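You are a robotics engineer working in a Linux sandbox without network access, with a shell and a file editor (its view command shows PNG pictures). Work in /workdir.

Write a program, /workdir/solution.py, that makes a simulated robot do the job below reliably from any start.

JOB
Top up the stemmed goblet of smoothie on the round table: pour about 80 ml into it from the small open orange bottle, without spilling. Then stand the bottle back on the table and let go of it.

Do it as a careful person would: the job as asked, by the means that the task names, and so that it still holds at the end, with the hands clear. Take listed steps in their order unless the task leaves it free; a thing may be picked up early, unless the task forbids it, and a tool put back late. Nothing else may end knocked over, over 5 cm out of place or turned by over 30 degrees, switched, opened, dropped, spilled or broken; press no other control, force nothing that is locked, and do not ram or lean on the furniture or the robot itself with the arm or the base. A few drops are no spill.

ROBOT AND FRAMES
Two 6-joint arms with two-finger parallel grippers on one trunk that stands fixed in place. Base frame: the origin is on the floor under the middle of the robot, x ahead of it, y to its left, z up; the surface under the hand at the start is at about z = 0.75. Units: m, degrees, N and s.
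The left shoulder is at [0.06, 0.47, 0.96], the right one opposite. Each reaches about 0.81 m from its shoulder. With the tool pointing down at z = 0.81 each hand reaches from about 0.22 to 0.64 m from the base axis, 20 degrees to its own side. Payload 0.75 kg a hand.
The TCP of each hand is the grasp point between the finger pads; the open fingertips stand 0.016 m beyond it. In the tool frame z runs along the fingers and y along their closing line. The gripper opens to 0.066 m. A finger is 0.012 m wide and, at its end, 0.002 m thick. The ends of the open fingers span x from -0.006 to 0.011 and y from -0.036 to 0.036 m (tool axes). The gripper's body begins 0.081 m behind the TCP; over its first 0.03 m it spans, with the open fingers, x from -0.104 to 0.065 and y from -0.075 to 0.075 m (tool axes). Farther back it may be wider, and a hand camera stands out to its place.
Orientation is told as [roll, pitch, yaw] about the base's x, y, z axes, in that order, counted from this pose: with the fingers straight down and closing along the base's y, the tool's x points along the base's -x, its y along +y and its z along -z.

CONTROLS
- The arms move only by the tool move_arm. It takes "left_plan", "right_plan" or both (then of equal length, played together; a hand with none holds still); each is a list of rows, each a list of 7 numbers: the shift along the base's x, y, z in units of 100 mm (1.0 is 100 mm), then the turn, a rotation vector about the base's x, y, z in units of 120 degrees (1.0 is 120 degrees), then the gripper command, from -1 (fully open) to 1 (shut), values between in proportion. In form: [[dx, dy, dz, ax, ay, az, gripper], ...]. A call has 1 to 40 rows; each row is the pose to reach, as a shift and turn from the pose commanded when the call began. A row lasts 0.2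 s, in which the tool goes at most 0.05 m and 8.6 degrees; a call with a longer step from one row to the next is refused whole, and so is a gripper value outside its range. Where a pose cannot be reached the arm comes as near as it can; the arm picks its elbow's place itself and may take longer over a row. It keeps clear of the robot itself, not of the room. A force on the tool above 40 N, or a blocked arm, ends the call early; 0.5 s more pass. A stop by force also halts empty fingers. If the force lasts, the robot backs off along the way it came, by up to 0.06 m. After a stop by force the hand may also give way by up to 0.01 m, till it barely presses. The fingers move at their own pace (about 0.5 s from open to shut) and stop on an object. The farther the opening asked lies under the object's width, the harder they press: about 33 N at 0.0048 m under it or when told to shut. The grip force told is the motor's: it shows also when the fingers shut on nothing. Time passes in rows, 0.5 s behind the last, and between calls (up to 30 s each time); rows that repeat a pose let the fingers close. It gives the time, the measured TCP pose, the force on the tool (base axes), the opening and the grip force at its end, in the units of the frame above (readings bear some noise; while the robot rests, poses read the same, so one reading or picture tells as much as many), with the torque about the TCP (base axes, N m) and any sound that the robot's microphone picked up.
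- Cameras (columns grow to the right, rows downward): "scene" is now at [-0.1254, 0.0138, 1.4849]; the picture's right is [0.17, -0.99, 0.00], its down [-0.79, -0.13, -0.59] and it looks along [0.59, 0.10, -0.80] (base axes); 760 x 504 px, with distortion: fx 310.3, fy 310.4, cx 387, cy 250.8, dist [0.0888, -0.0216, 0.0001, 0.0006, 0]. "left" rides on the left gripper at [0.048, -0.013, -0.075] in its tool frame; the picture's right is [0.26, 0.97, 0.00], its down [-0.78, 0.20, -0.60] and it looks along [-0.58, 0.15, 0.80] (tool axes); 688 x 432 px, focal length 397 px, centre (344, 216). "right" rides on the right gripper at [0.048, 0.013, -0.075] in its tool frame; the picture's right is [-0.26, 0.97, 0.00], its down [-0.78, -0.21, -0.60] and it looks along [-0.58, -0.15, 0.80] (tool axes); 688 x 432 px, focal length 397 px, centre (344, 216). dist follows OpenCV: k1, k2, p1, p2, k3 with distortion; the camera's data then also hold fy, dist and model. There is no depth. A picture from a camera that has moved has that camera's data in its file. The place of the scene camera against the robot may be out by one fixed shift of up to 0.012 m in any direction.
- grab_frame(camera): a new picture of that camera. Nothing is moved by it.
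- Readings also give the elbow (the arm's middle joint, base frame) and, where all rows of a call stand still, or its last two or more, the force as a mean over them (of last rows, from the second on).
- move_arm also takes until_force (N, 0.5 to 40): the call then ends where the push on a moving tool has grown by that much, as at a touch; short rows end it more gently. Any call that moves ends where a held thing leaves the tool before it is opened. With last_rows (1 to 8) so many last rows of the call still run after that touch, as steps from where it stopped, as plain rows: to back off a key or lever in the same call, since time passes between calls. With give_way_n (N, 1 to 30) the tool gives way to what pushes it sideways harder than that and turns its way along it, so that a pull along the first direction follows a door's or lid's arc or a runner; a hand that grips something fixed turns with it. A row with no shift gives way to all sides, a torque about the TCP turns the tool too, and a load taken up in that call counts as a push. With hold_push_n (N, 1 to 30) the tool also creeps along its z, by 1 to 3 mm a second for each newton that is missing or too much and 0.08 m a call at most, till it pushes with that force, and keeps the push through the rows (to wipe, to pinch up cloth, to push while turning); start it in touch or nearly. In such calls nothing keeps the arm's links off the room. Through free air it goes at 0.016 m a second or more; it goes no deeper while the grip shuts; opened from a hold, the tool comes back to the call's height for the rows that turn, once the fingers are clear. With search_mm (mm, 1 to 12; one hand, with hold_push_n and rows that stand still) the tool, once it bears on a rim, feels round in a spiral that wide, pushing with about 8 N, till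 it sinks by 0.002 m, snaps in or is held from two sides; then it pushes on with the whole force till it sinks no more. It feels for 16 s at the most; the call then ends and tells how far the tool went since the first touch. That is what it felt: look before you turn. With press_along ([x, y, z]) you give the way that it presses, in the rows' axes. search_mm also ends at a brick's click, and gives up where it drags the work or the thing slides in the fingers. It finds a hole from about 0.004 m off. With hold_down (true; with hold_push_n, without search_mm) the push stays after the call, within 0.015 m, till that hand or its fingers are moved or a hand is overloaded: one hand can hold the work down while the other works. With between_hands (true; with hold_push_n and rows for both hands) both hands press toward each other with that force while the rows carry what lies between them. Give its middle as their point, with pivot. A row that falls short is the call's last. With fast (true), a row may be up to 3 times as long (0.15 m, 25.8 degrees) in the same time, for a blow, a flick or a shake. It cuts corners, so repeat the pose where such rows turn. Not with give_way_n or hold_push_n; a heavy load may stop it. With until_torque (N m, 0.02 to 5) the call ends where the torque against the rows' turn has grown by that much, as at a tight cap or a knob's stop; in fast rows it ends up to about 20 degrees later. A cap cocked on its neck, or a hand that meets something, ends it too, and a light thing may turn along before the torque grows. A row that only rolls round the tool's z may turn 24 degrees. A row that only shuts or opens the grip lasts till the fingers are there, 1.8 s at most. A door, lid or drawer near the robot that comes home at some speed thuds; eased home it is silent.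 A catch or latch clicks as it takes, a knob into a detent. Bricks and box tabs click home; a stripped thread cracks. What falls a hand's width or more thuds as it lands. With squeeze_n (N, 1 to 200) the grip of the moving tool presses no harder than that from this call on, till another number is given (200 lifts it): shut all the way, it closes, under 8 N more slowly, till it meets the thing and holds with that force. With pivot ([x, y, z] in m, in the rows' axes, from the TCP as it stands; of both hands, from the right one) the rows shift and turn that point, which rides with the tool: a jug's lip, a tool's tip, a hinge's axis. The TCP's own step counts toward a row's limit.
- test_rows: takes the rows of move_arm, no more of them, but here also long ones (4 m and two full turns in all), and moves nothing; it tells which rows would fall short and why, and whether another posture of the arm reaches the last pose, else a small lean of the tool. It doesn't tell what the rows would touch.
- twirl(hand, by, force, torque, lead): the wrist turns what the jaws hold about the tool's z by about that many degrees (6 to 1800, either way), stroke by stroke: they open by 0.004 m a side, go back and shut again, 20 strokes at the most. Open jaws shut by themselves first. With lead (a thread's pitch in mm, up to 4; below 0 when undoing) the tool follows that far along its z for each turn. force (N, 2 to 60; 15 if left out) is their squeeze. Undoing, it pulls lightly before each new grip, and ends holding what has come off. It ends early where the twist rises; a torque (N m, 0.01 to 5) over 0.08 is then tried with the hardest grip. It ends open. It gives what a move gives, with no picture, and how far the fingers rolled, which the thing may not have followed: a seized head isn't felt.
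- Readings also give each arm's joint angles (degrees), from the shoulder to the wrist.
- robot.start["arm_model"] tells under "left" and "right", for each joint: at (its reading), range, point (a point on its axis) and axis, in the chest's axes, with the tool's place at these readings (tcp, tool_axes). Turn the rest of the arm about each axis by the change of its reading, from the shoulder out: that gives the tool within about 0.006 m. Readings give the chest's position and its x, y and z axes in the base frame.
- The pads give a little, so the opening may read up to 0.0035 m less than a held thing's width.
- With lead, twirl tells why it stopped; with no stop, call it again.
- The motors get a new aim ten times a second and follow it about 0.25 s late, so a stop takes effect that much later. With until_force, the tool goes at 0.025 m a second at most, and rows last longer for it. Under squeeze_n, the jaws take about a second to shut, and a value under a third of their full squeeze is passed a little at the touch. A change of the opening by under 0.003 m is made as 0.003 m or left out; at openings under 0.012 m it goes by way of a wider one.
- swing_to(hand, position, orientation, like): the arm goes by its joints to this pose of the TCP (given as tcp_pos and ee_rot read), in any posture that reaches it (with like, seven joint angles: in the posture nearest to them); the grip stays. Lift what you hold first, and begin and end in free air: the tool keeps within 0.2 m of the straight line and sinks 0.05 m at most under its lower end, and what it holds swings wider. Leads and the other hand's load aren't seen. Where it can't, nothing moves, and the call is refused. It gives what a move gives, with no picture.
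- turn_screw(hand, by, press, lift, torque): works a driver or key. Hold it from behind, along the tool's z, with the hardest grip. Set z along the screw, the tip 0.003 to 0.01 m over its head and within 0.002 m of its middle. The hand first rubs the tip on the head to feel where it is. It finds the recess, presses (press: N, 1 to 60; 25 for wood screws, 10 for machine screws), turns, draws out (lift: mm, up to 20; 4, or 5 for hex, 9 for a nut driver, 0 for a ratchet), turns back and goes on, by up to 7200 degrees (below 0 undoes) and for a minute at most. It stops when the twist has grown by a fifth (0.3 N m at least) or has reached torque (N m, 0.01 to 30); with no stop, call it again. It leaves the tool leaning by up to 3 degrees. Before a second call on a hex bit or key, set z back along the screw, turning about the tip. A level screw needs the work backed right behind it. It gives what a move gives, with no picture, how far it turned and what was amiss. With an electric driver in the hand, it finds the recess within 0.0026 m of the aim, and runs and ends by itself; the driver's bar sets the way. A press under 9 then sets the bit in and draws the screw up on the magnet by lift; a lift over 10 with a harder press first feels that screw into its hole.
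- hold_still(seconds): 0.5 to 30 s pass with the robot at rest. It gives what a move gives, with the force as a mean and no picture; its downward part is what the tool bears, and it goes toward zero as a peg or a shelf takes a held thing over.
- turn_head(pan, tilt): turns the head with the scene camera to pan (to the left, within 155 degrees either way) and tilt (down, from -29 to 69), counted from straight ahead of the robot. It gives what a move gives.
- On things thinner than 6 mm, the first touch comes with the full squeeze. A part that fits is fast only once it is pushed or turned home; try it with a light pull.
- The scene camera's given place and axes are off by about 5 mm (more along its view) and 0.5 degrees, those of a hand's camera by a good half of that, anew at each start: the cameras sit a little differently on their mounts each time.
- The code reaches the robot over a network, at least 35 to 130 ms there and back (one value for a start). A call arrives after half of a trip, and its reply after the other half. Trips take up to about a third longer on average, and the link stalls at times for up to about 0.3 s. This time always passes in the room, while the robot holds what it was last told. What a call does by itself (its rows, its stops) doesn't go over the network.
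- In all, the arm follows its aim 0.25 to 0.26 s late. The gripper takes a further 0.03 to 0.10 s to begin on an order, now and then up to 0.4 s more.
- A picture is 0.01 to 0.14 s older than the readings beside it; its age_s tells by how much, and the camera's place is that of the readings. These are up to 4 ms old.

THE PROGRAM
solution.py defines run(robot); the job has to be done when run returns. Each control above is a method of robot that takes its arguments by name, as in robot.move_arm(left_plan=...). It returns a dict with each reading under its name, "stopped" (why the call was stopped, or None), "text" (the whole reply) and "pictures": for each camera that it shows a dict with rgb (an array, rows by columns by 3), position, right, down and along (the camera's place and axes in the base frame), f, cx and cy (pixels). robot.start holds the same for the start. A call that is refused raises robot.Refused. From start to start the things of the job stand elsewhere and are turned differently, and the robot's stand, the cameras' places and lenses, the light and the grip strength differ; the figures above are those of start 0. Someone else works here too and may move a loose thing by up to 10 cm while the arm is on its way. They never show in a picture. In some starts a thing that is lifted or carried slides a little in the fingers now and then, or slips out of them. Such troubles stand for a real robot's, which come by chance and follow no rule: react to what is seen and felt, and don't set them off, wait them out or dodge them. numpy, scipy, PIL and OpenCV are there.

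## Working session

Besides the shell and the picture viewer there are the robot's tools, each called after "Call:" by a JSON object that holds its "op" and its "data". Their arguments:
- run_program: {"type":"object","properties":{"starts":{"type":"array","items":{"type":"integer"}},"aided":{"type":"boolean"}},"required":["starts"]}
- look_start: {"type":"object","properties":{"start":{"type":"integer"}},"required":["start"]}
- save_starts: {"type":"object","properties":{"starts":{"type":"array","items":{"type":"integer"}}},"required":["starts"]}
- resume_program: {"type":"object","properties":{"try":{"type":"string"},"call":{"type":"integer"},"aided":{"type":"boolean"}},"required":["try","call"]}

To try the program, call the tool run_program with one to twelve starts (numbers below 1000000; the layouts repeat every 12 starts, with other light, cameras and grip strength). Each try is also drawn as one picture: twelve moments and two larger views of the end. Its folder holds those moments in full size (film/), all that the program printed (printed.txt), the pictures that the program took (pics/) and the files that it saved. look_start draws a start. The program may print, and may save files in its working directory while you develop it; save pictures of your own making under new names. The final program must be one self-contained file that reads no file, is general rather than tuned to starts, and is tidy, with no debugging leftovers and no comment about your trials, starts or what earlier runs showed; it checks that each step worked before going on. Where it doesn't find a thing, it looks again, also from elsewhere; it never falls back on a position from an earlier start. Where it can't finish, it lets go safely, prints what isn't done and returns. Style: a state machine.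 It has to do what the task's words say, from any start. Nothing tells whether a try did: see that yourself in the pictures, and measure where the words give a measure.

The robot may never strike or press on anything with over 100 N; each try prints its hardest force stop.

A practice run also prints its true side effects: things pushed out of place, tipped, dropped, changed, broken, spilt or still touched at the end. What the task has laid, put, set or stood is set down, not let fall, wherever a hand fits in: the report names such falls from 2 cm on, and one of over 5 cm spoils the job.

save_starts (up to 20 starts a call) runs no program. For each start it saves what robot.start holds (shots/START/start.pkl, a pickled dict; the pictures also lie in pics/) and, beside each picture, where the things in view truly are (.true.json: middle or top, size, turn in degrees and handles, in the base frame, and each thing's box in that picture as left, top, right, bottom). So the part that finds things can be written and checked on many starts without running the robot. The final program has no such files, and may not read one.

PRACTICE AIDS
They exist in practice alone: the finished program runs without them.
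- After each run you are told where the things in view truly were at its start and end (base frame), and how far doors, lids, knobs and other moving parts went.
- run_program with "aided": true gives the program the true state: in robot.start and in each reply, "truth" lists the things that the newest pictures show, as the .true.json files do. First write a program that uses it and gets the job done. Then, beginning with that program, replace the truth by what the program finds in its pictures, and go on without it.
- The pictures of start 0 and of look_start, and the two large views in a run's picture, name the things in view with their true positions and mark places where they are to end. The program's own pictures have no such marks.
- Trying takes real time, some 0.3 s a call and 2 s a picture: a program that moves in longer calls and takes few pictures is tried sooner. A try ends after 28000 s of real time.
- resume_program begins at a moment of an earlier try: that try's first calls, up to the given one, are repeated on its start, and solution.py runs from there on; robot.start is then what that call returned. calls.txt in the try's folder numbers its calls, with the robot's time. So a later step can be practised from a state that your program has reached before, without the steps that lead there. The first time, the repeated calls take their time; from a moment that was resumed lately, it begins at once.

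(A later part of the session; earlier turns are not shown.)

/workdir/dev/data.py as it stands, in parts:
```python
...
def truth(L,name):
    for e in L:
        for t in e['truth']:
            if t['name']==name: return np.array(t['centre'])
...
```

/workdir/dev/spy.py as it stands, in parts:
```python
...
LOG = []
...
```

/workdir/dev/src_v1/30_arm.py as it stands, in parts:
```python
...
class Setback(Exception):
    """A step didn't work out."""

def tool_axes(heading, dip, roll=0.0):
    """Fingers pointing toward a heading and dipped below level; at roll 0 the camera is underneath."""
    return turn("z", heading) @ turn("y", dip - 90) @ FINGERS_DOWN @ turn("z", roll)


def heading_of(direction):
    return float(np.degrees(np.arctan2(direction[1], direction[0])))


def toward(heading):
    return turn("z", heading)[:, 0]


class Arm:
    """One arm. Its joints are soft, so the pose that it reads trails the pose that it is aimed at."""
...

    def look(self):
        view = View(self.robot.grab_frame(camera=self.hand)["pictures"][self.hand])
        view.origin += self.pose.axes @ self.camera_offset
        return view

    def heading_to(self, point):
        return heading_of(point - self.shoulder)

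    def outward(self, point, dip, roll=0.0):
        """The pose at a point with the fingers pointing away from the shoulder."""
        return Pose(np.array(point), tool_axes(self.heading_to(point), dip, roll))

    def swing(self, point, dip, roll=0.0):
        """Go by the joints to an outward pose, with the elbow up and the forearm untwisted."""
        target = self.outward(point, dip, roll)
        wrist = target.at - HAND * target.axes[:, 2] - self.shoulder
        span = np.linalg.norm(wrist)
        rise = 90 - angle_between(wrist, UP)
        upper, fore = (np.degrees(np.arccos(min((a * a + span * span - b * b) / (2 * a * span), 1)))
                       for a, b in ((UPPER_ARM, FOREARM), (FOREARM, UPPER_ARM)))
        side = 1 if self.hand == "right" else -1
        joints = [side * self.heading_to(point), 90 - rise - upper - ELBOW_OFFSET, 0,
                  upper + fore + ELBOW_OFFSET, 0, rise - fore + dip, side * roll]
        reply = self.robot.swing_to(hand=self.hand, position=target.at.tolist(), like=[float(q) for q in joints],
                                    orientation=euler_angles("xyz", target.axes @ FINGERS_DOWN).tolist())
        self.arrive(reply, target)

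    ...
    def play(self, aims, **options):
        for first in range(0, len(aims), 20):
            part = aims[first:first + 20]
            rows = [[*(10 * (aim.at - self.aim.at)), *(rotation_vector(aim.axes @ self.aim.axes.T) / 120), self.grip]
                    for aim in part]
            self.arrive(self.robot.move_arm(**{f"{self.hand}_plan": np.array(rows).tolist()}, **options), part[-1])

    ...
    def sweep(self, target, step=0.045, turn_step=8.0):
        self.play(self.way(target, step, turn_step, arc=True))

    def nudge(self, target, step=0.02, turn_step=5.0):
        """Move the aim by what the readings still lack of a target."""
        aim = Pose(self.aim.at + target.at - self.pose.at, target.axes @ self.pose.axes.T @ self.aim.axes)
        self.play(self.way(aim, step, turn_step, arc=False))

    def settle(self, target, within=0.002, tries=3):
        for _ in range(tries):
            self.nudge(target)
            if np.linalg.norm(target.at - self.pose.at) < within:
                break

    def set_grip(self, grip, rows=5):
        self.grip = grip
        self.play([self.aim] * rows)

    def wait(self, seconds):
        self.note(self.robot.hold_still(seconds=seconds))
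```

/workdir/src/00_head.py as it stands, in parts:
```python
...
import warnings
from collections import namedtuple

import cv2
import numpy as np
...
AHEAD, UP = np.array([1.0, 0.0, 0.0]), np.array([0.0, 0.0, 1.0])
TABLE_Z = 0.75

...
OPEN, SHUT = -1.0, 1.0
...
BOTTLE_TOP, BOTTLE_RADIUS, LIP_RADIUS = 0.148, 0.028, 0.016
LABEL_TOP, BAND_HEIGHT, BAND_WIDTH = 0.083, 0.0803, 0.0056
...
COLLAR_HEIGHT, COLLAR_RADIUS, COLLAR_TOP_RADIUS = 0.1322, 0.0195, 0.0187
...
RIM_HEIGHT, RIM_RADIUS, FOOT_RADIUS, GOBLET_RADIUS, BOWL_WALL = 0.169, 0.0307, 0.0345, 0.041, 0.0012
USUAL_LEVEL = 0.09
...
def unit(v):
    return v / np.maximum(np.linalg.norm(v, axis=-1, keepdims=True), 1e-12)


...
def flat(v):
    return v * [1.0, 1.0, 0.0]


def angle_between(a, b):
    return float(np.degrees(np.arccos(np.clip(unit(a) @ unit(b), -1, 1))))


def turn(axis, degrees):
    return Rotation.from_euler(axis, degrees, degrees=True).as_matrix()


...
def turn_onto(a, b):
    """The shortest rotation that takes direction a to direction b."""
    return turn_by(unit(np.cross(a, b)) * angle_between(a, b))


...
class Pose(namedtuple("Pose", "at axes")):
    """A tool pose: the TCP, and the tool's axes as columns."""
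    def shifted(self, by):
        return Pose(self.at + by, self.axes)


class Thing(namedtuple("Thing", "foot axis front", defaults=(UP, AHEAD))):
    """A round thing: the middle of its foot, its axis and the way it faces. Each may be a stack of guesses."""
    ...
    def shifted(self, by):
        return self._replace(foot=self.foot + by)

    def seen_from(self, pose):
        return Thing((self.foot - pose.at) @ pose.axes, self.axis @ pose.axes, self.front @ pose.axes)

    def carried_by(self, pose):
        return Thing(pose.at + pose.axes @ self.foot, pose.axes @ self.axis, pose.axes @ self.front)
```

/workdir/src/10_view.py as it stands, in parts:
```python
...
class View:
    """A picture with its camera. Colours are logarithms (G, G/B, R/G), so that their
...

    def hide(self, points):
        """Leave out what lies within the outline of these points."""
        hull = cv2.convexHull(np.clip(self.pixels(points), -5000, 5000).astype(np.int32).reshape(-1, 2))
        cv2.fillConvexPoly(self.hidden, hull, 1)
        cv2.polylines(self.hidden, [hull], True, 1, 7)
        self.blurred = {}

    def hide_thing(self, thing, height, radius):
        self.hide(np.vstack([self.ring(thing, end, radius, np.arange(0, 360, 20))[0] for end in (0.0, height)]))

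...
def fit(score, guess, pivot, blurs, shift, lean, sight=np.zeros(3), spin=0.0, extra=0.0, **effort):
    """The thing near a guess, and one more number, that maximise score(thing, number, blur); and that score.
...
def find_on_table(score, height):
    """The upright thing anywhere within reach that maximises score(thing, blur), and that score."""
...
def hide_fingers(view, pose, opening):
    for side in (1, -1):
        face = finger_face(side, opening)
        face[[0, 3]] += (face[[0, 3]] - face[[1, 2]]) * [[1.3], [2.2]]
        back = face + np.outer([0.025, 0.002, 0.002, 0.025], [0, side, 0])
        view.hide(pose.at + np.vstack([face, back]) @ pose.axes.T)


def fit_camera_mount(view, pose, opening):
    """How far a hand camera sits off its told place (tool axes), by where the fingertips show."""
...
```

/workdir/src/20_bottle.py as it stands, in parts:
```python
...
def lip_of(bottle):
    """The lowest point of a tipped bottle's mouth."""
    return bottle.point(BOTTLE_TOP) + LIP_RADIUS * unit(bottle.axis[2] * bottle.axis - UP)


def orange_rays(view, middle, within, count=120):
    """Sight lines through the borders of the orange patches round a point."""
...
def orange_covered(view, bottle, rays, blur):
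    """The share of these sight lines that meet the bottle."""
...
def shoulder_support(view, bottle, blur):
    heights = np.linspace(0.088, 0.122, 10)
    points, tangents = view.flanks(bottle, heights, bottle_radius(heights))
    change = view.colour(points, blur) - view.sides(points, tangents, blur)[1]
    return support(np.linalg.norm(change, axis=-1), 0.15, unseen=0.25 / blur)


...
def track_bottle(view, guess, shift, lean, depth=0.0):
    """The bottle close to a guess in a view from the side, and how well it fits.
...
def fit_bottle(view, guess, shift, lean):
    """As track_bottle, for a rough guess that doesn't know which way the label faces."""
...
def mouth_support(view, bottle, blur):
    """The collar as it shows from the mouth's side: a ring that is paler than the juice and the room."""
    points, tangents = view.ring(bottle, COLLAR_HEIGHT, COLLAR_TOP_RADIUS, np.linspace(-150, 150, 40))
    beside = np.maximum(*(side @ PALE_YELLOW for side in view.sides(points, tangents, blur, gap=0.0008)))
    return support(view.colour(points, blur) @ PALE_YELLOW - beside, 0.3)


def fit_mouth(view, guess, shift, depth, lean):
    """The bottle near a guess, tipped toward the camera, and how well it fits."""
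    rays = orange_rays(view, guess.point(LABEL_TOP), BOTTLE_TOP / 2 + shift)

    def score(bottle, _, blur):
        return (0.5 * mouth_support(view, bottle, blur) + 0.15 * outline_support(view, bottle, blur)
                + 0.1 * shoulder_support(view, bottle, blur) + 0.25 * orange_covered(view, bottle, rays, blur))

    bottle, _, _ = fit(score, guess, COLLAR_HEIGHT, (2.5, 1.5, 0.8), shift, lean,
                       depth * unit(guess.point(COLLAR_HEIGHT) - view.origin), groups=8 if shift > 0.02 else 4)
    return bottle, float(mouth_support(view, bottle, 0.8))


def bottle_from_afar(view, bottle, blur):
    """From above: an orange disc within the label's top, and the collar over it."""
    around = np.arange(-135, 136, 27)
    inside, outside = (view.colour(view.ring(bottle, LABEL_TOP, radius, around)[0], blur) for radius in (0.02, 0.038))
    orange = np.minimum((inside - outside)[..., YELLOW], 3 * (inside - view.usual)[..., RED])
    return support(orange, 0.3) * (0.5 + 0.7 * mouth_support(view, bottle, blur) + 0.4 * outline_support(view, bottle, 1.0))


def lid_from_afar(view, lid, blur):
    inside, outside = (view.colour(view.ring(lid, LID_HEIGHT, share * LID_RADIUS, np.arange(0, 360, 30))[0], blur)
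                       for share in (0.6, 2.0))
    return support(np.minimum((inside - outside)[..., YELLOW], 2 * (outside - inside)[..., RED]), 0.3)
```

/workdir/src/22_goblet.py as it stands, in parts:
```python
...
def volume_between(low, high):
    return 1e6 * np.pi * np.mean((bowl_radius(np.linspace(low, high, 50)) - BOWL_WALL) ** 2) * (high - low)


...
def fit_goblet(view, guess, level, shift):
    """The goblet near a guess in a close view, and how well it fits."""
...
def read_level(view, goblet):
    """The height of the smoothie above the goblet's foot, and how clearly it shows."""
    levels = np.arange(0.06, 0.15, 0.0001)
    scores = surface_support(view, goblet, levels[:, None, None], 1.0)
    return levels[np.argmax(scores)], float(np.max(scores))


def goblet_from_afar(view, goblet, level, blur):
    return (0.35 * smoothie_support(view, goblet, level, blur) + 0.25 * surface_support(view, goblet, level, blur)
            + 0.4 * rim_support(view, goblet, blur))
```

View /tmp/a.png

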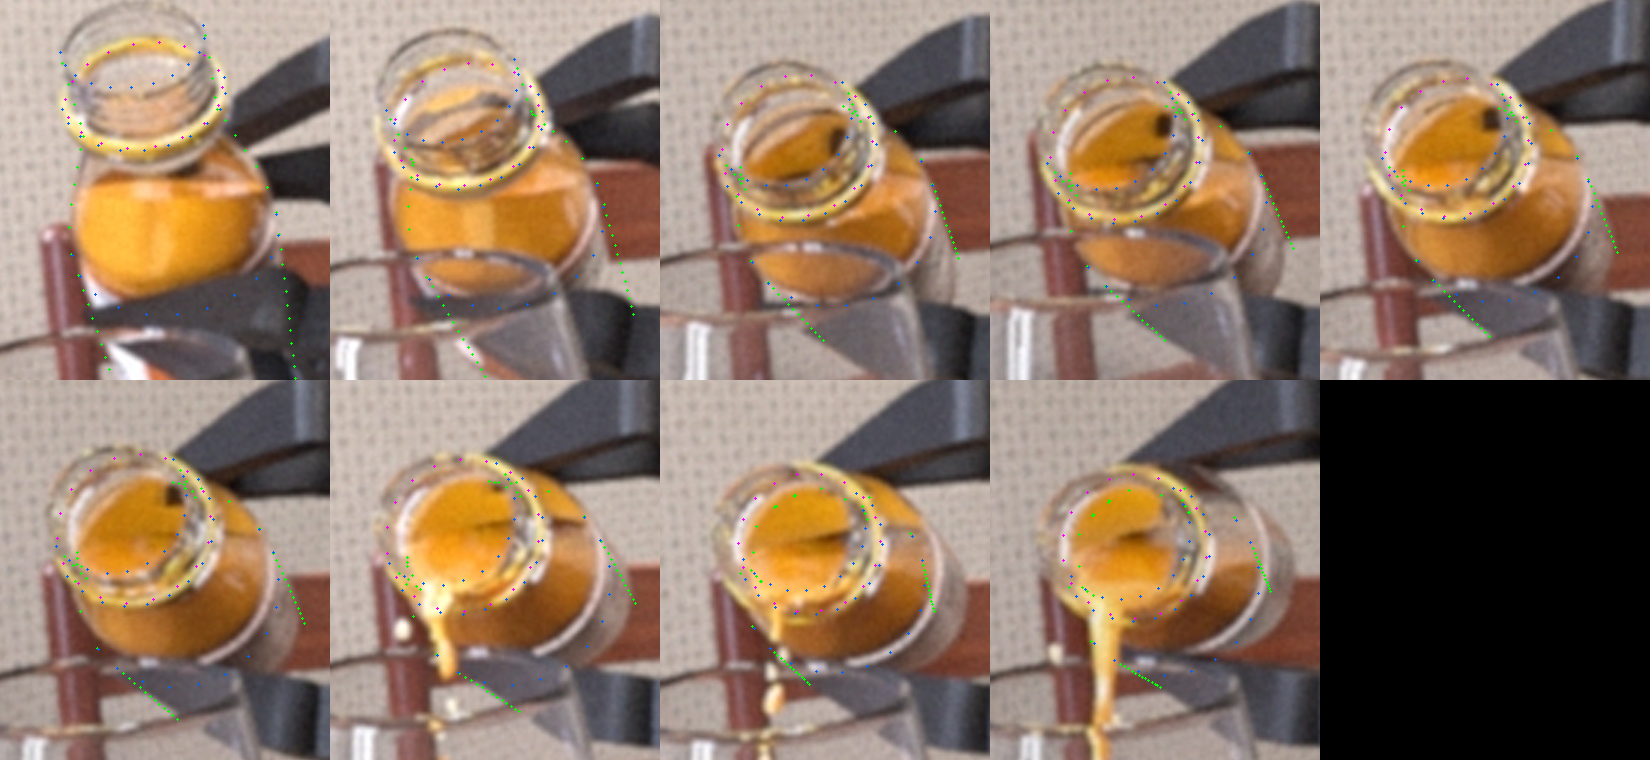

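```bash
cd /workdir && python3 - <<'E'
p='/workdir/src/20_bottle.py'; s=open(p).read()
a=s.index('def fit_mouth'); b=s.index('def bottle_from_afar')
s=s[:a]+'''def fit_mouth(views, guess, shift, lean):
    """The tipped bottle near a guess, by several views at once, and how clearly each shows its collar."""
    rays = [orange_rays(view, guess.point(LABEL_TOP), BOTTLE_TOP / 2 + shift, 50) for view in views]

    def score(bottle, _, blur):
        return np.mean([0.6 * mouth_support(view, bottle, blur) + 0.1 * shoulder_support(view, bottle, blur)
                        + 0.3 * orange_covered(view, bottle, seen, blur) for view, seen in zip(views, rays)], axis=0)

    bottle = fit(score, guess, COLLAR_HEIGHT, (2.0, 1.2, 0.7), shift, lean, groups=8 if shift > 0.02 else 3)[0]
    return bottle, [float(mouth_support(view, bottle, 0.7)) for view in views]


'''+s[b:]
open(p,'w').write(s)
p='/workdir/src/10_view.py'; s=open(p).read()
s=s.replace('''    def hide(self''','''    def anchor(self, seen, known, height):
        """Correct the camera's pose so that a thing as it was seen comes to lie where it is known to be."""
        correction = turn_onto(seen.axis, known.axis)
        self.origin = known.point(height) + correction @ (self.origin - seen.point(height))
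        self.axes = self.axes @ correction.T

    def hide(self''',1)
open(p,'w').write(s)
p='/workdir/src/30_arm.py'; s=open(p).read()
s=s.replace('''    def look(self):
        view = View(self.robot.grab_frame(camera=self.hand)["pictures"][self.hand])
        view.origin += self.pose.axes @ self.camera_offset
        return view
''','''    def calibrate_camera(self):
        self.camera_offset, _ = fit_camera_mount(take_picture(self.robot, self.hand), self.pose, self.opening)

    def look(self):
        view = take_picture(self.robot, self.hand)
        view.origin += self.pose.axes @ self.camera_offset
        hide_fingers(view, self.pose, self.opening)
        return view
''')
s=s.replace('''def tool_axes''','''def take_picture(robot, camera):
    return View(robot.grab_frame(camera=camera)["pictures"][camera])


def tool_axes''')
open(p,'w').write(s)
E
cat > src/40_job.py <<'E'
# ---------------------------------------------------------------- the job

AMOUNT = 80.0
PARKED = {"left": np.array([0.53, 0.38, 1.1]), "right": np.array([0.5, -0.35, 1.1])}
HEAD_POSES = [(0, 48), (-15, 42), (15, 55)]
CAMERA_UPRIGHT = -165.0  # the left hand's roll
CARRY_Z = 1.07
PLATE_CLEAR_X = 0.205  # a low hand stays this far ahead, off the robot's own base plate
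SAFE_TILT, LAST_TILT = 45.0, 105.0
MOST_SETBACKS = 6

# A way to hold the bottle: the opening that it reads, and the stances that lead in to it,
# each as (distance from the bottle's axis, height above its foot, dip).
Hold = namedtuple("Hold", "openings stances")
BY_BODY = Hold((0.042, 0.060), [(0.11, 0.088, 30), (0.065, 0.064, 18), (0.028, 0.059, 14), (-0.003, 0.058, 14)])
BY_NECK = Hold((0.018, 0.045), [(0.115, 0.125, 33), (0.085, 0.125, 33), (0.04, 0.136, 30), (-0.002, 0.136, 30)])


class State(Enum):
    PREPARE, SURVEY, REACH, GRASP, LIFT, CARRY, WATCH, LINE_UP, POUR, MEASURE = range(10)
    BRING_BACK, SET_DOWN, LET_GO, WITHDRAW, CHECK, RECOVER, END = range(10, 17)


def stance_at(bottle, heading, stance):
    distance, height, dip = stance
    lean = turn_onto(UP, bottle.axis)
    return Pose(bottle.point(height) - distance * lean @ toward(heading), lean @ tool_axes(heading, dip))


def room_beside(spot, heading, thing):
    """How far a thing is from the line along which the hand comes to a spot."""
    offset = flat(thing.foot - spot)
    behind = np.clip(-offset @ toward(heading), 0, 0.3)
    return np.linalg.norm(offset + behind * toward(heading)) - np.interp(behind, [0, 0.06], [0.045, 0.078])


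class Job:
    def __init__(self, robot):
        self.robot = robot
        self.left, self.right = Arm(robot, "left"), Arm(robot, "right")
        self.bottle = self.goblet = self.lid = None  # as the scene camera places them
        self.hold, self.heading = BY_BODY, 0.0
        self.standing = None  # the bottle on the table, as the right arm's readings place it
        self.held = None  # the bottle in the right tool's frame, while it is gripped
        self.watched = None  # the goblet as the left arm's readings place it, while that arm watches
        self.misread = np.zeros(3)  # from where the right arm's readings place the lip to where it is seen
        self.first_level, self.level = None, USUAL_LEVEL
        self.tilt = self.steepest = 0.0
        self.pouring_over = self.stands_free = False
        self.setbacks = 0

    def run(self):
        state = State.PREPARE
        while state is not State.END:
            try:
                state = getattr(self, state.name.lower())()
            except (Setback, self.robot.Refused) as trouble:
                print(f"{state.name}: {trouble}")
                self.setbacks += 1
                state = State.RECOVER if self.setbacks < 2 * MOST_SETBACKS else State.END
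        self.report()

    def poured(self):
        return 0.0 if self.first_level is None else volume_between(self.first_level, self.level)

    def report(self):
        print(f"Poured about {self.poured():.0f} ml.")
        if abs(self.poured() - AMOUNT) > 12:
            print(f"Not done: the goblet should have got {AMOUNT:.0f} ml.")
        if not self.stands_free:
            print("Not done: the bottle wasn't seen standing free on the table.")

    # ------------------------------------------------------------ looking and planning

    def find_bottle(self, view):
        bottle, quality = find_on_table(lambda thing, blur: bottle_from_afar(view, thing, blur), TABLE_Z)
        return bottle if quality > 0.25 else None

    def find_goblet(self, view):
        goblet, quality = find_on_table(lambda thing, blur: goblet_from_afar(view, thing, self.level, blur), MAT_Z)
        return goblet if quality > 0.37 else None

    def find_lid(self, view, bottle):
        view.hide_thing(bottle, BOTTLE_TOP, BOTTLE_RADIUS)
        view.hide_thing(self.goblet, RIM_HEIGHT, GOBLET_RADIUS)
        lid, quality = find_on_table(lambda thing, blur: lid_from_afar(view, thing, blur), TABLE_Z)
        return lid if quality > 0.3 else None

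    def free_heading(self, spot, hold):
        """The easiest heading from which the right hand can work at a spot, or None."""
        easiest = self.right.heading_to(spot)
        others = [(self.goblet, GOBLET_RADIUS + 0.025)]
        if hold is BY_BODY and self.lid:
            others.append((self.lid, 0.0))
        for heading in easiest + np.array(sorted(range(-42, 43, 3), key=abs)):
            cos, sin, _ = toward(heading)
            rear = spot[0] - max(back * cos + side * sin for back, side in ((0.081, 0.075), (0.19, 0.075), (0.25, 0.03)))
            if ((hold is BY_NECK or rear > PLATE_CLEAR_X)
                    and all(room_beside(spot, heading, thing) > needed for thing, needed in others)):
                return heading
        return None

    def free_spot(self):
        """Where to stand the bottle: where it was, if the hand can hold its body there; else close by."""
        if self.hold is BY_BODY and self.free_heading(self.bottle.foot, BY_BODY) is not None:
            return self.bottle.foot
        shifts = [np.array([x, y, 0]) for x in np.arange(-0.06, 0.15, 0.01) for y in np.arange(-0.12, 0.121, 0.01)]
        for shift in sorted(shifts, key=np.linalg.norm):
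            spot = self.bottle.foot + shift
            if all(self.free_heading(spot + 0.025 * toward(side), BY_BODY) is not None for side in range(0, 360, 90)):
                return spot
        return self.bottle.foot

    def carrying_pose(self, over):
        point = flat(over) + CARRY_Z * UP
        return self.right.outward(point, self.right.level_dip(point))

    def see_standing(self, shift=0.01):
        self.standing, quality = track_bottle(self.right.look(), self.standing, shift, 3.0, 0.05)
        if quality < 0.3:
            raise Setback("the bottle isn't where it was")

    def check_grip(self):
        low, high = self.hold.openings
        if not low < self.right.opening < high:
            self.held = None
            raise Setback("the bottle isn't in the hand")

    def see_held(self):
        """Check the grip, and follow the bottle if it has slid in the fingers."""
        self.check_grip()
        if self.hold is BY_BODY:
            bottle, quality = track_bottle(self.right.look(), self.held.carried_by(self.right.pose), 0.008, 6.0)
            self.held = bottle.seen_from(self.right.pose)

    def see_level(self):
        view = self.left.look()
        level, quality = read_level(view, self.watched)
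        if quality < 0.25:
            raise Setback("the goblet isn't where it was")
        self.level = level
        return view

    def see_lip(self, close_view, shift):
        close_view.anchor(self.watched, self.goblet, RIM_HEIGHT)
        views = [close_view, take_picture(self.robot, "scene")]
        for view in views:
            view.hide_thing(self.goblet, self.level + 0.005, GOBLET_RADIUS)
        read = self.held.carried_by(self.right.pose)
        seen, clearness = fit_mouth(views, read.shifted(self.misread), shift, 8.0)
        self.misread = seen.point(COLLAR_HEIGHT) - read.point(COLLAR_HEIGHT)

    def pouring_pose(self, tilt, back=0.0):
        """The pose that tips the bottle so far, with its lip over the goblet and the fingers clear of it."""
        above = np.interp(tilt, [45, 55, 62, 70, 80], [0.075, 0.055, 0.043, 0.035, 0.029])
        back += np.interp(tilt, [45, 62, 75], [0.02, 0.011, 0.007])
        pose = self.right.outward(self.goblet.point(RIM_HEIGHT), 0.0)
        for _ in range(5):
            bottle = self.held.carried_by(pose).shifted(self.misread)
            point = pose.at + self.goblet.point(RIM_HEIGHT + above) - back * unit(flat(bottle.axis)) - lip_of(bottle)
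            pose = self.right.outward(point, self.right.level_dip(point), -tilt)
        return pose

    def right_bottle(self):
        """Tip the bottle back to where nothing flows."""
        if self.tilt > SAFE_TILT:
            target, self.tilt = self.pouring_pose(SAFE_TILT, 0.005), SAFE_TILT
            self.right.nudge(target.shifted(0.015 * UP), turn_step=7.0)

    # ------------------------------------------------------------ the states

    def prepare(self):
        self.right.swing(PARKED["right"], 0.0)
        self.left.swing(PARKED["left"], 0.0)
        self.left.swing(PARKED["left"], -10.0, CAMERA_UPRIGHT)
        self.right.calibrate_camera()
        return State.SURVEY

    def survey(self):
        for pan, tilt in HEAD_POSES:
            self.robot.turn_head(pan=pan, tilt=tilt)
            view = take_picture(self.robot, "scene")
            self.goblet = self.find_goblet(view)
            if self.goblet:
                view.hide_thing(self.goblet, self.level + 0.005, GOBLET_RADIUS)
                self.bottle = self.find_bottle(view)
                if self.bottle:
                    self.lid = self.find_lid(view, self.bottle)
                    self.stands_free = True
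                    return State.END if self.pouring_over else State.REACH
        raise Setback("the bottle and the goblet aren't both seen standing")

    def reach(self):
        for self.hold in (BY_BODY, BY_NECK):
            self.heading = self.free_heading(self.bottle.foot, self.hold)
            if self.heading is not None:
                break
        else:
            raise Setback("there is no room for the hand beside the bottle")
        stance = stance_at(self.bottle, self.heading, self.hold.stances[0])
        self.right.sweep(self.right.outward(flat(stance.at) + 1.02 * UP, 8.0))
        bottle = self.find_bottle(take_picture(self.robot, "scene"))
        if bottle and np.linalg.norm(bottle.foot - self.bottle.foot) > 0.015:
            raise Setback("the bottle has been moved")
        self.right.sweep(stance)
        self.standing, quality = fit_bottle(self.right.look(), self.bottle, [0.065, 0.065, 0.035], 12.0)
        if quality < 0.38:
            raise Setback("the hand's camera doesn't find the bottle")
        return State.GRASP

    def grasp(self):
        for stance in self.hold.stances[1:]:
            for _ in range(4):
                self.right.settle(stance_at(self.standing, self.heading, stance))
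                if self.hold is BY_BODY or stance[0] > 0.06:
                    self.see_standing()
                off = (stance_at(self.standing, self.heading, stance).at - self.right.pose.at) @ self.right.pose.axes
                if np.all(np.abs(off) < [0.005, 0.003, 0.004]):
                    break
            if np.any(np.abs(off) > 0.009):
                raise Setback("the fingers don't line up with the bottle")
        self.stands_free = False
        self.right.set_grip(SHUT)
        self.check_grip()
        if self.hold is BY_BODY:
            self.see_standing(0.006)
        self.held = self.standing.seen_from(self.right.pose)
        return State.LIFT

    def lift(self):
        start = self.right.pose
        self.right.settle(start.shifted(0.035 * UP), within=0.015)
        self.see_held()
        if self.held.carried_by(self.right.pose).foot[2] < self.standing.foot[2] + 0.008:
            raise Setback("the bottle didn't come up with the hand")
        return State.CARRY if self.hold is BY_BODY else State.SET_DOWN

    def carry(self):
        self.right.sweep(self.carrying_pose(self.right.aim.at), 0.035, 6.0)
        self.check_grip()
        beside = self.goblet.foot + 0.16 * toward(self.right.heading_to(self.goblet.foot) - 90)
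        self.right.sweep(self.carrying_pose(beside), 0.035, 6.0)
        self.see_held()
        return State.WATCH

    def watch(self):
        goblet = self.find_goblet(take_picture(self.robot, "scene"))
        if not goblet:
            raise Setback("the goblet isn't seen")
        moved, self.goblet = np.linalg.norm(goblet.foot - self.goblet.foot) > 0.02, goblet
        if moved:
            return State.CARRY
        self.watched = goblet
        self.left.sweep(self.watching_pose(0.2).shifted(0.06 * UP))
        for distance, shift in ((0.19, 0.07), (0.17, 0.02)):
            self.left.settle(self.watching_pose(distance), within=0.012)
            self.watched, quality = fit_goblet(self.left.look(), self.watched, self.level, shift)
            if quality < 0.35:
                raise Setback("the hand's camera doesn't find the goblet")
        self.see_level()
        if self.first_level is None:
            self.first_level = self.level
        return State.LINE_UP

    def watching_pose(self, distance):
        middle = self.watched.point(0.14)
        return self.left.outward(middle - distance * toward(self.left.heading_to(middle)) + 0.068 * UP, -17.0, CAMERA_UPRIGHT)

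    def line_up(self):
        self.tilt, self.misread = SAFE_TILT, np.zeros(3)
        self.right.sweep(self.pouring_pose(SAFE_TILT, 0.055), 0.025, 5.0)
        self.see_held()
        self.see_lip(self.see_level(), 0.06)
        for back in (0.02, 0.0, 0.0, 0.0):
            self.right.settle(self.pouring_pose(SAFE_TILT, back), within=0.004, tries=5)
            self.check_grip()
            self.see_lip(self.see_level(), 0.015)
            if np.linalg.norm(self.pouring_pose(SAFE_TILT).at - self.right.pose.at) < 0.007:
                return State.POUR
        raise Setback("the bottle's lip doesn't line up with the goblet")

    def pour(self):
        while self.poured() < AMOUNT - 3 and self.tilt < LAST_TILT:
            if self.tilt < max(56.0, self.steepest - 5):
                self.tilt += 4.0
            else:
                self.tilt += np.clip((AMOUNT - self.poured()) / 28, 0.4, 2.0)
            self.right.settle(self.pouring_pose(self.tilt), within=0.005, tries=2)
            self.see_held()
            self.see_lip(self.see_level(), 0.008)
        self.steepest = self.tilt
        return State.MEASURE

    def measure(self):
        self.right_bottle()
        self.right.wait(1.5)
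        self.see_level()
        self.pouring_over = self.poured() > AMOUNT - 7 or self.steepest >= LAST_TILT
        return State.BRING_BACK if self.pouring_over else State.POUR

    def leave_goblet(self):
        if self.tilt:
            self.right_bottle()
            self.right.nudge(self.pouring_pose(SAFE_TILT, 0.06).shifted(0.03 * UP))
            self.tilt = 0.0
        self.right.sweep(self.carrying_pose(self.right.aim.at), 0.03, 6.0)
        if self.watched:
            self.watched = None
            self.left.sweep(self.left.aim.shifted(0.06 * UP))
            self.left.sweep(self.left.outward(PARKED["left"], -10.0, CAMERA_UPRIGHT))

    def bring_back(self):
        self.leave_goblet()
        self.see_held()
        view = take_picture(self.robot, "scene")
        self.goblet = self.find_goblet(view) or self.goblet
        self.lid = self.find_lid(view, self.held.carried_by(self.right.pose))
        self.right.sweep(self.carrying_pose(self.free_spot()), 0.035, 6.0)
        return State.SET_DOWN

    def placing_pose(self, above):
        """The pose that holds the bottle upright so far above its spot, however it lies in the hand."""
        axes = stance_at(self.standing, self.heading, self.hold.stances[-1]).axes
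        axes = turn_onto(axes @ self.held.axis, self.standing.axis) @ axes
        return Pose(self.standing.point(above) - axes @ self.held.foot, axes)

    def set_down(self):
        spot = self.free_spot()
        heading = self.free_heading(spot, self.hold)
        self.heading = self.heading if heading is None else heading
        self.standing, self.bottle = self.standing.shifted(spot - self.bottle.foot), Thing(spot)
        if self.hold is BY_BODY:
            self.right.sweep(self.placing_pose(0.06), 0.03, 6.0)
        self.see_held()
        self.right.settle(self.placing_pose(0.03), within=0.006)
        stalls = 0
        while stalls < (2 if self.right.pose.at[2] < self.placing_pose(0.012).at[2] else 6):
            before = self.right.pose.at[2]
            self.right.play([self.right.aim.shifted(-0.005 * UP)])
            self.check_grip()
            stalls = stalls + 1 if before - self.right.pose.at[2] < 0.002 else 0
            if self.right.pose.at[2] < self.placing_pose(-0.03).at[2]:
                raise Setback("the table isn't felt under the bottle")
        return State.LET_GO

    def let_go(self):
        self.standing, self.held = self.held.carried_by(self.right.pose), None
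        self.right.play([self.right.aim.shifted(0.006 * UP)])
        self.right.set_grip(OPEN)
        if self.hold is BY_BODY:
            self.see_standing()
        for stance in self.hold.stances[-2::-1]:
            self.right.settle(stance_at(self.standing, self.heading, stance), within=0.008)
        self.see_standing(0.015)
        return State.WITHDRAW

    def withdraw(self):
        self.right.sweep(self.right.outward(flat(self.right.aim.at) + 1.04 * UP, 5.0))
        self.right.sweep(self.right.outward(PARKED["right"], 0.0))
        return State.SURVEY

    def recover(self):
        return State.END


def run(robot):
    Job(robot).run()
E
python3 - <<'E'
p='/workdir/src/00_head.py'; s=open(p).read()
s=s.replace('from collections import namedtuple\n','from collections import namedtuple\nfrom enum import Enum\n').replace('TABLE_Z = 0.75','TABLE_Z, MAT_Z = 0.75, 0.752')
open(p,'w').write(s)
p='/workdir/src/30_arm.py'; s=open(p).read()
s=s.replace('''    def swing(''','''    def level_dip(self, point):
        """A dip near level that keeps the wrist bent upward, away from its singular straight pose."""
        return np.interp(np.linalg.norm(flat(point - self.shoulder)), [0.68, 0.8], [5.0, -12.0])

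    def swing(''')
open(p,'w').write(s)
E
cat > dev/trace.py <<'E'
# ---- development only: tracing
TR=[]
def say(*a): TR.append(' '.join(str(x) for x in a))
SPY=[None]; JOB=[None]; Q=[]
def _wrapf(name):
    f=globals()[name]
    def g(*a,**k):
        r=f(*a,**k); Q.append(np.round(r[-1],2).tolist())
        if LOG: LOG[-1]['notes'][name]=(tuple(r[0]) if isinstance(r[0],Thing) else r[0],r[-1],[(v.origin.copy(),v.axes.copy()) for v in (a[0] if isinstance(a[0],list) else [a[0]]) if isinstance(v,View)],tuple(a[1]) if isinstance(a[1],Thing) else None)
        return r
    globals()[name]=g
for _n in ('find_on_table','track_bottle','fit_goblet','read_level','fit_mouth'): _wrapf(_n)
def _true_lip(j):
    T=j.robot.truth
    if 'goblet' not in T: return None
    b=j.held.carried_by(j.right.pose); t=np.radians(T['smoothie bottle']['tilt']); a=unit(flat(b.axis))*np.sin(t)+UP*np.cos(t)
    return Thing(np.array(T['smoothie bottle']['centre'])-0.074*a-np.array(T['goblet']['centre'])-0.084*UP,a)
CHEAT=False
def _wrapm(name):
    f=getattr(Job,name)
    def g(j,*a,**k):
        state=name.upper() in State.__members__
        if state: j.robot.tag=name; say('==',name,j.robot.last['clock'])
        n=len(Q)
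        try: return f(j,*a,**k)
        finally:
            R=j.right; q=Q[n:]; del Q[n:]; T=j.robot.truth.get('smoothie bottle'); tt=(T['centre'],T['tilt']) if T else ''
            if LOG: LOG[-1]['notes']['job']={k:(tuple(v) if isinstance(v,tuple) else v) for k,v in vars(j).items() if k not in('robot','left','right') and not isinstance(v,View)}
            if name=='see_standing':
                t=j.standing.seen_from(R.pose); say(' stand',j.standing.point(.058)*1000,np.degrees(j.standing.axis[:2]),'tool',t.point(.058)*1000,q[-1:],tt)
            elif name=='see_held' and j.held: say(' held',j.held.point(.058)*1000,np.degrees(j.held.axis[1:]),q[-1:],R.opening,tt)
            elif name=='see_lip' and j.held:
                b=j.held.carried_by(R.pose).shifted(j.misread); M=turn('z',heading_of(b.axis)); tr=_true_lip(j)
                say(' lip t',j.robot.last['clock'],'tilt',round(j.tilt,1),round(angle_between(b.axis,UP),1),'ml',round(j.poured(),1),'seen',(lip_of(b)-j.goblet.point(RIM_HEIGHT))@M*1000,'true',lip_of(tr)@M*1000 if tr else '','mis',j.misread@M*1000,q[-1:])
                if CHEAT: j.misread=j.misread+lip_of(tr)-lip_of(b)+j.goblet.point(RIM_HEIGHT)
            elif state and q: say(' q',q, *( [j.bottle.foot*1000,j.goblet.foot*1000,j.lid and j.lid.foot*1000] if name=='survey' and j.bottle and j.goblet else [j.heading,j.hold.openings] if name=='reach' else [round(j.level*1000,1)]))
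    setattr(Job,name,g)
for _n in [s.name.lower() for s in State if hasattr(Job,s.name.lower())]+['see_standing','see_held','see_lip']: _wrapm(_n)
_run2=run
def run(robot):
    try: _run2(robot)
    finally: open('trace.txt','w').write('\n'.join(TR)+'\n')
E
echo "CHEAT=True" > dev/cheat.py; ./build.sh spy trace cheat
```

```text
(no output)
```

Call:
{"op": "run_program", "data": {"starts": [0,8], "aided": true}}

```text
start 0: the program ran to its end; ended at 144 s after 149 calls; force stops 0; side effects: none; picture: runs/013_start0/film.png
truly, at the start (base frame, m): smoothie bottle middle [0.277, 0.074, 0.824], turned 114.0 degrees; goblet middle [0.457, -0.046, 0.838], turned 37.0 degrees; lid middle [0.28, 0.28, 0.757], turned -90.0 degrees
truly, at the end (base frame, m): smoothie bottle middle [0.278, 0.077, 0.824], turned 115.0 degrees; goblet middle [0.457, -0.046, 0.838], turned 37.0 degrees; placemat middle [0.651, 0.521, 0.752], its own corners [[0.415, 0.689, 0.753], [0.409, 0.373, 0.755], [0.872, 0.362, 0.756], [0.878, 0.677, 0.751]], 100% lying open; lid middle [0.28, 0.28, 0.757], turned -90.0 degrees
Poured about 79 ml.

start 8: the program ran to its end; ended at 110 s after 76 calls; force stops 0; side effects: bottle mango tipped; bottle mango is still touched; picture: runs/013_start8/film.png
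truly, at the start (base frame, m): smoothie bottle middle [0.217, 0.135, 0.824], turned -8.0 degrees; goblet middle [0.591, 0.029, 0.837], turned -74.0 degrees; lid middle [0.28, 0.28, 0.757], turned -90.0 degrees
truly, at the end (base frame, m): smoothie bottle middle [0.722, -0.07, 0.958], turned -85.0 degrees; goblet middle [0.591, 0.029, 0.837], turned -74.0 degrees; placemat middle [0.645, 0.014, 0.752], its own corners [[0.401, 0.172, 0.752], [0.41, -0.144, 0.752], [0.873, -0.135, 0.753], [0.864, 0.181, 0.752]], 100% lying open; lid middle [0.28, 0.28, 0.757], turned -90.0 degrees
!! line_up move_arm None [('right hand out of reach, approached as far as the arm can', 'row 13 (row 13: joint 2 at its end (1 is at the shoulder); short by 0.006 m and 2.0 degrees)')]
LINE_UP: the right arm didn't get there: right hand out of reach, approached as far as the arm can
Poured about 0 ml.
Not done: the goblet should have got 80 ml.
Not done: the bottle wasn't seen standing free on the table.
```

```bash
cd /workdir; cat runs/013_start0/trace.txt runs/013_start8/trace.txt | tr -s ' '
```

```text
== prepare 0.0
== survey 9.9
 q [0.49, 0.57, 0.53] [278. 81. 750.] [456. -38. 752.] [280. 282. 750.]
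== reach 11.2
 q [0.6, 0.59, 0.6, 0.49, 0.6] 92.41405466692032 (0.042, 0.06)
== grasp 19.0
 stand [265.1 75.2 809.1] [1.8 1.4] tool [-16.1 0.6 62.9] [0.56] ([0.277, 0.074, 0.824], 0)
 stand [265.7 75.3 809.1] [1.8 1.3] tool [-6.4 -0.4 26.9] [0.51] ([0.277, 0.074, 0.824], 0)
 stand [266.4 75. 809. ] [1.5 0.5] tool [ 1.1 -1.4 -2.7] [0.39] ([0.277, 0.074, 0.824], 0)
 stand [265.6 79.1 812. ] [1.7 0.8] tool [-2.3 -0.3 -0.6] [0.32] ([0.276, 0.074, 0.824], 0)
== lift 29.2
 held [-2.6 -0.2 -0.5] [ -0.6 -14.1] [0.32] 0.049 ([0.277, 0.075, 0.859], 0)
== carry 32.3
 held [ 2.7 -0.4 -3.8] [-0.6 -9.8] [0.3] 0.049 ([0.573, -0.156, 1.067], 7)
== watch 39.6
 q [0.5, 0.54, 0.53, 0.47] 89.6
== line_up 48.2
 held [-2.8 -0.8 -0.6] [ -0.2 -14.1] [0.31] 0.049 ([0.554, -0.147, 0.943], 46)
 lip t 52.9 tilt 45.0 44.6 ml 0.0 seen [-52.4 7.3 65.3] true [-76.1 9.4 60.9] mis [18.3 -2.4 -4.8] [[0.29, -0.05]]
 lip t 58.2 tilt 45.0 44.7 ml -0.8 seen [-23.4 -3.1 76.2] true [-40.6 -1.2 74.9] mis [11.7 -3.2 -7.4] [[0.37, -0.12]]
 lip t 61.2 tilt 45.0 45.4 ml -0.8 seen [-0.2 -4.3 75.3] true [-19.5 -0.7 74.9] mis [12.9 -4.4 -7.1] [[0.41, -0.05]]
 q [0.48, 0.48, 0.48] 89.4
== pour 61.2
 held [-3. -1. -0.3] [ -0. -14.3] [0.31] 0.049 ([0.523, -0.095, 0.956], 50)
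 lip t 62.7 tilt 49.0 48.8 ml -0.8 seen [-5.4 -1.1 71.2] true [-15.2 0.9 69.3] mis [ 3.7 -3.3 -6.2] [[0.39, -0.18]]
 held [-4.8 -1.6 0.3] [ -1.9 -11.4] [0.3] 0.049 ([0.526, -0.1, 0.959], 54)
 lip t 65.5 tilt 53.0 51.6 ml -0.8 seen [-15.3 -0.6 69. ] true [-17.8 -3.3 66.3] mis [ -3.3 3.6 -10.1] [[0.36, -0.23]]
 held [-3.5 -1.5 0. ] [ -1.7 -12.6] [0.3] 0.049 ([0.521, -0.101, 0.951], 57)
 lip t 67.6 tilt 57.0 54.7 ml -0.8 seen [-12. 3.8 56.6] true [-13.6 2.3 54.9] mis [-5.2 1.4 -9.2] [[0.26, -0.17]]
 held [-2.8 -1. -0.5] [ -0.3 -14.1] [0.31] 0.049 ([0.52, -0.101, 0.949], 60)
 lip t 69.6 tilt 59.0 58.6 ml -1.3 seen [-9.2 4.6 52.2] true [-11.4 5.4 50.1] mis [-4.9 -1.4 -6.2] [[0.37, -0.2]]
 held [-2.7 -0.9 -0. ] [ -0.3 -14.5] [0.32] 0.049 ([0.524, -0.1, 0.944], 61)
 lip t 71.5 tilt 61.0 60.3 ml -0.8 seen [-11.6 0.2 44. ] true [-12.9 0.6 42.9] mis [-5.4 -2.1 -6.4] [[0.35, -0.15]]
 held [-3.7 -1.3 0.1] [ -0.6 -13.3] [0.33] 0.049 ([0.523, -0.098, 0.943], 63)
 lip t 73.5 tilt 63.0 61.8 ml -0.8 seen [-7.3 -1.2 41.5] true [-10.2 -1.7 40.3] mis [-4.2 -0.3 -6.5] [[0.33, -0.15]]
 held [-3.6 -1.3 -0.1] [ -0.6 -13.2] [0.33] 0.049 ([0.523, -0.097, 0.943], 66)
 lip t 75.5 tilt 65.0 64.1 ml -0.8 seen [-9.1 -1.2 38.3] true [-9.3 -1.8 36.5] mis [-7.3 0.1 -6.6] [[0.23, -0.16]]
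 held [-2.6 -1.3 -0.5] [ -0.3 -14.4] [0.34] 0.049 ([0.524, -0.099, 0.942], 67)
 lip t 77.5 tilt 67.0 66.2 ml -0.8 seen [-20.8 0.8 34.7] true [-11.1 0.4 34.2] mis [-17.6 -0.4 -6.4] [[0.21, -0.17]]
 held [-3.5 -1.4 -0.4] [ -0.9 -13. ] [0.33] 0.049 ([0.523, -0.098, 0.94], 69)
 lip t 80.1 tilt 69.0 67.6 ml -0.4 seen [-9.8 -1.1 31.4] true [-9.2 -2. 30.6] mis [-8.4 0.3 -5.8] [[0.28, -0.11]]
 held [-3.7 -1.7 -0.3] [ -0.8 -13.1] [0.33] 0.049 ([0.524, -0.098, 0.949], 71)
 lip t 82.0 tilt 71.0 69.8 ml 1.3 seen [-9.1 -0.6 37.2] true [-8.8 -1.4 36. ] mis [-8.2 0.5 -6.1] [[0.24, -0.1]]
 held [-3.5 -1.3 -0.1] [ -0.8 -12.8] [0.33] 0.049 ([0.522, -0.097, 0.952], 73)
 lip t 84.0 tilt 73.0 71.7 ml 7.7 seen [-6.9 0.4 37.4] true [-7.2 -0.9 36.3] mis [-8.5 0.6 -6. ] [[0.23, -0.1]]
 held [-2.7 -1.6 -0.2] [ -0.9 -13.6] [0.33] 0.049 ([0.521, -0.1, 0.951], 75)
 lip t 86.0 tilt 75.0 73.2 ml 14.8 seen [-7.7 2.2 33.7] true [-8.1 2. 31.7] mis [-7.7 -0.5 -6.4] [[0.19, -0.08]]
 held [-2.4 -1.5 -0.5] [ -0.6 -14.4] [0.34] 0.049 ([0.52, -0.099, 0.949], 77)
 lip t 87.9 tilt 77.0 75.3 ml 32.0 seen [-6.3 3.1 30.4] true [-6.6 3.5 29.1] mis [-7.8 -1.7 -4.9] [[0.24, -0.04]]
 held [-2.4 -1.3 -0.7] [ -0.3 -14.5] [0.34] 0.049 ([0.522, -0.096, 0.954], 78)
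 lip t 89.8 tilt 78.7 77.5 ml 43.3 seen [-5.7 0.6 32.6] true [-6.3 0.9 31.7] mis [-8. -2.2 -4.2] [[0.25, -0.02]]
 held [-2.8 -1.1 -0.5] [ -0.3 -14.6] [0.33] 0.049 ([0.522, -0.096, 0.955], 80)
 lip t 91.6 tilt 80.0 79.0 ml 58.7 seen [-4.8 -0.2 31.4] true [-6.3 1.1 30.1] mis [-7.2 -2. -4. ] [[0.24, -0.03]]
 held [-2.3 -1.2 -0.5] [ -0.2 -14.5] [0.34] 0.049 ([0.525, -0.096, 0.957], 81)
 lip t 93.5 tilt 80.8 79.9 ml 70.4 seen [-7.6 -2.1 32.4] true [-8.8 -1.8 30.8] mis [-7.4 -2.1 -3.8] [[0.24, 0.01]]
 held [-2.7 -1.2 -0.7] [ -0.4 -14.4] [0.34] 0.049 ([0.524, -0.095, 0.958], 81)
 lip t 95.4 tilt 81.2 80.0 ml 77.3 seen [-5.5 -2.6 32.9] true [-7.4 -1.8 31.8] mis [-6.6 -2. -4.2] [[0.3, 0.02]]
 q [0.48, 0.48, 0.48, 0.47, 0.48, 0.48, 0.48, 0.46, 0.48, 0.45, 0.45, 0.46, 0.48, 0.47, 0.45, 0.45, 0.46] 106.2
== measure 95.4
 q [0.45] 106.5
== bring_back 101.0
 held [-6.4 -0.4 -0.7] [ 0. -14.3] [0.31] 0.0486 ([0.57, -0.141, 1.047], 6)
 q [0.51, 0.59] 106.5
== set_down 116.0
 held [-2.8 -0.6 -0.4] [ -0.3 -14.4] [0.32] 0.049 ([0.275, 0.071, 0.872], 2)
== let_go 126.6
 stand [268. 78.5 809.2] [1.8 0.4] tool [ 1.2 0.1 -3. ] [0.38] ([0.278, 0.077, 0.824], 0)
 stand [265.6 79.8 808. ] [1.7 1.7] tool [-24.1 3.1 112.3] [0.59] ([0.278, 0.077, 0.824], 0)
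== withdraw 135.6
== survey 142.5
 q [0.51, 0.7, 0.59] [279. 84. 750.] [455. -38. 752.] [281. 282. 750.]
== prepare 0.0
== survey 10.0
 q [0.54, 0.52, 0.45] [218. 136. 750.] [591. 27. 752.] [279. 275. 750.]
== reach 11.5
 q [0.54, 0.54, 0.48, 0.42, 0.54] 75.38682395294678 (0.018, 0.045)
== grasp 20.4
 stand [209.2 142.3 803.9] [-2.9 1.1] tool [ 6. -2.5 106.6] [0.51] ([0.217, 0.135, 0.824], 0)
== lift 31.7
 held [67.6 1.2 36.2] [ 0.1 -28.8] [] 0.0281 ([0.216, 0.137, 0.858], 3)
== set_down 34.0
 held [67.6 1.2 36.2] [ 0.1 -28.8] [] 0.0281 ([0.216, 0.137, 0.858], 3)
== let_go 43.8
 stand [257.9 150.4 803.5] [-2.8 0.7] tool [ -4.5 2.3 137.4] [0.54] ([0.267, 0.14, 0.824], 0)
== withdraw 51.3
== survey 59.4
 q [0.55, 0.55, 0.49] [269. 141. 750.] [591. 27. 752.] [278. 277. 750.]
== reach 60.4
 q [0.54, 0.53, 0.42, 0.41, 0.53] 98.11612183713414 (0.042, 0.06)
== grasp 69.5
 stand [252.8 149.8 803.8] [-1.4 -0.7] tool [-17.8 1.2 60. ] [0.52] ([0.267, 0.14, 0.824], 0)
 stand [253.7 149.1 803. ] [-1.5 -0.5] tool [-13.3 -0.9 62.1] [0.54] ([0.267, 0.14, 0.824], 0)
 stand [255.1 147.4 804. ] [-1.9 0.6] tool [-6.3 -0.9 25.3] [0.5] ([0.267, 0.14, 0.824], 0)
 stand [257.1 145.2 803.9] [-2.8 1.9] tool [ 2.1 -1.2 -4. ] [0.41] ([0.267, 0.14, 0.824], 0)
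 stand [256.1 149.6 807.3] [-2.4 0.4] tool [-2.2 -0.5 -1.4] [0.32] ([0.266, 0.14, 0.824], 0)
== lift 84.1
 held [-2.9 -0.5 -1.4] [ 0.9 -15.5] [0.33] 0.0452 ([0.264, 0.141, 0.858], 0)
== carry 87.0
 held [-3.5 0.2 -1.7] [ 2.8 -17. ] [0.36] 0.0452 ([0.695, -0.107, 1.062], 17)
== watch 97.2
 q [0.55, 0.49, 0.49, 0.38] 89.1
== line_up 105.1
== recover 109.5
```

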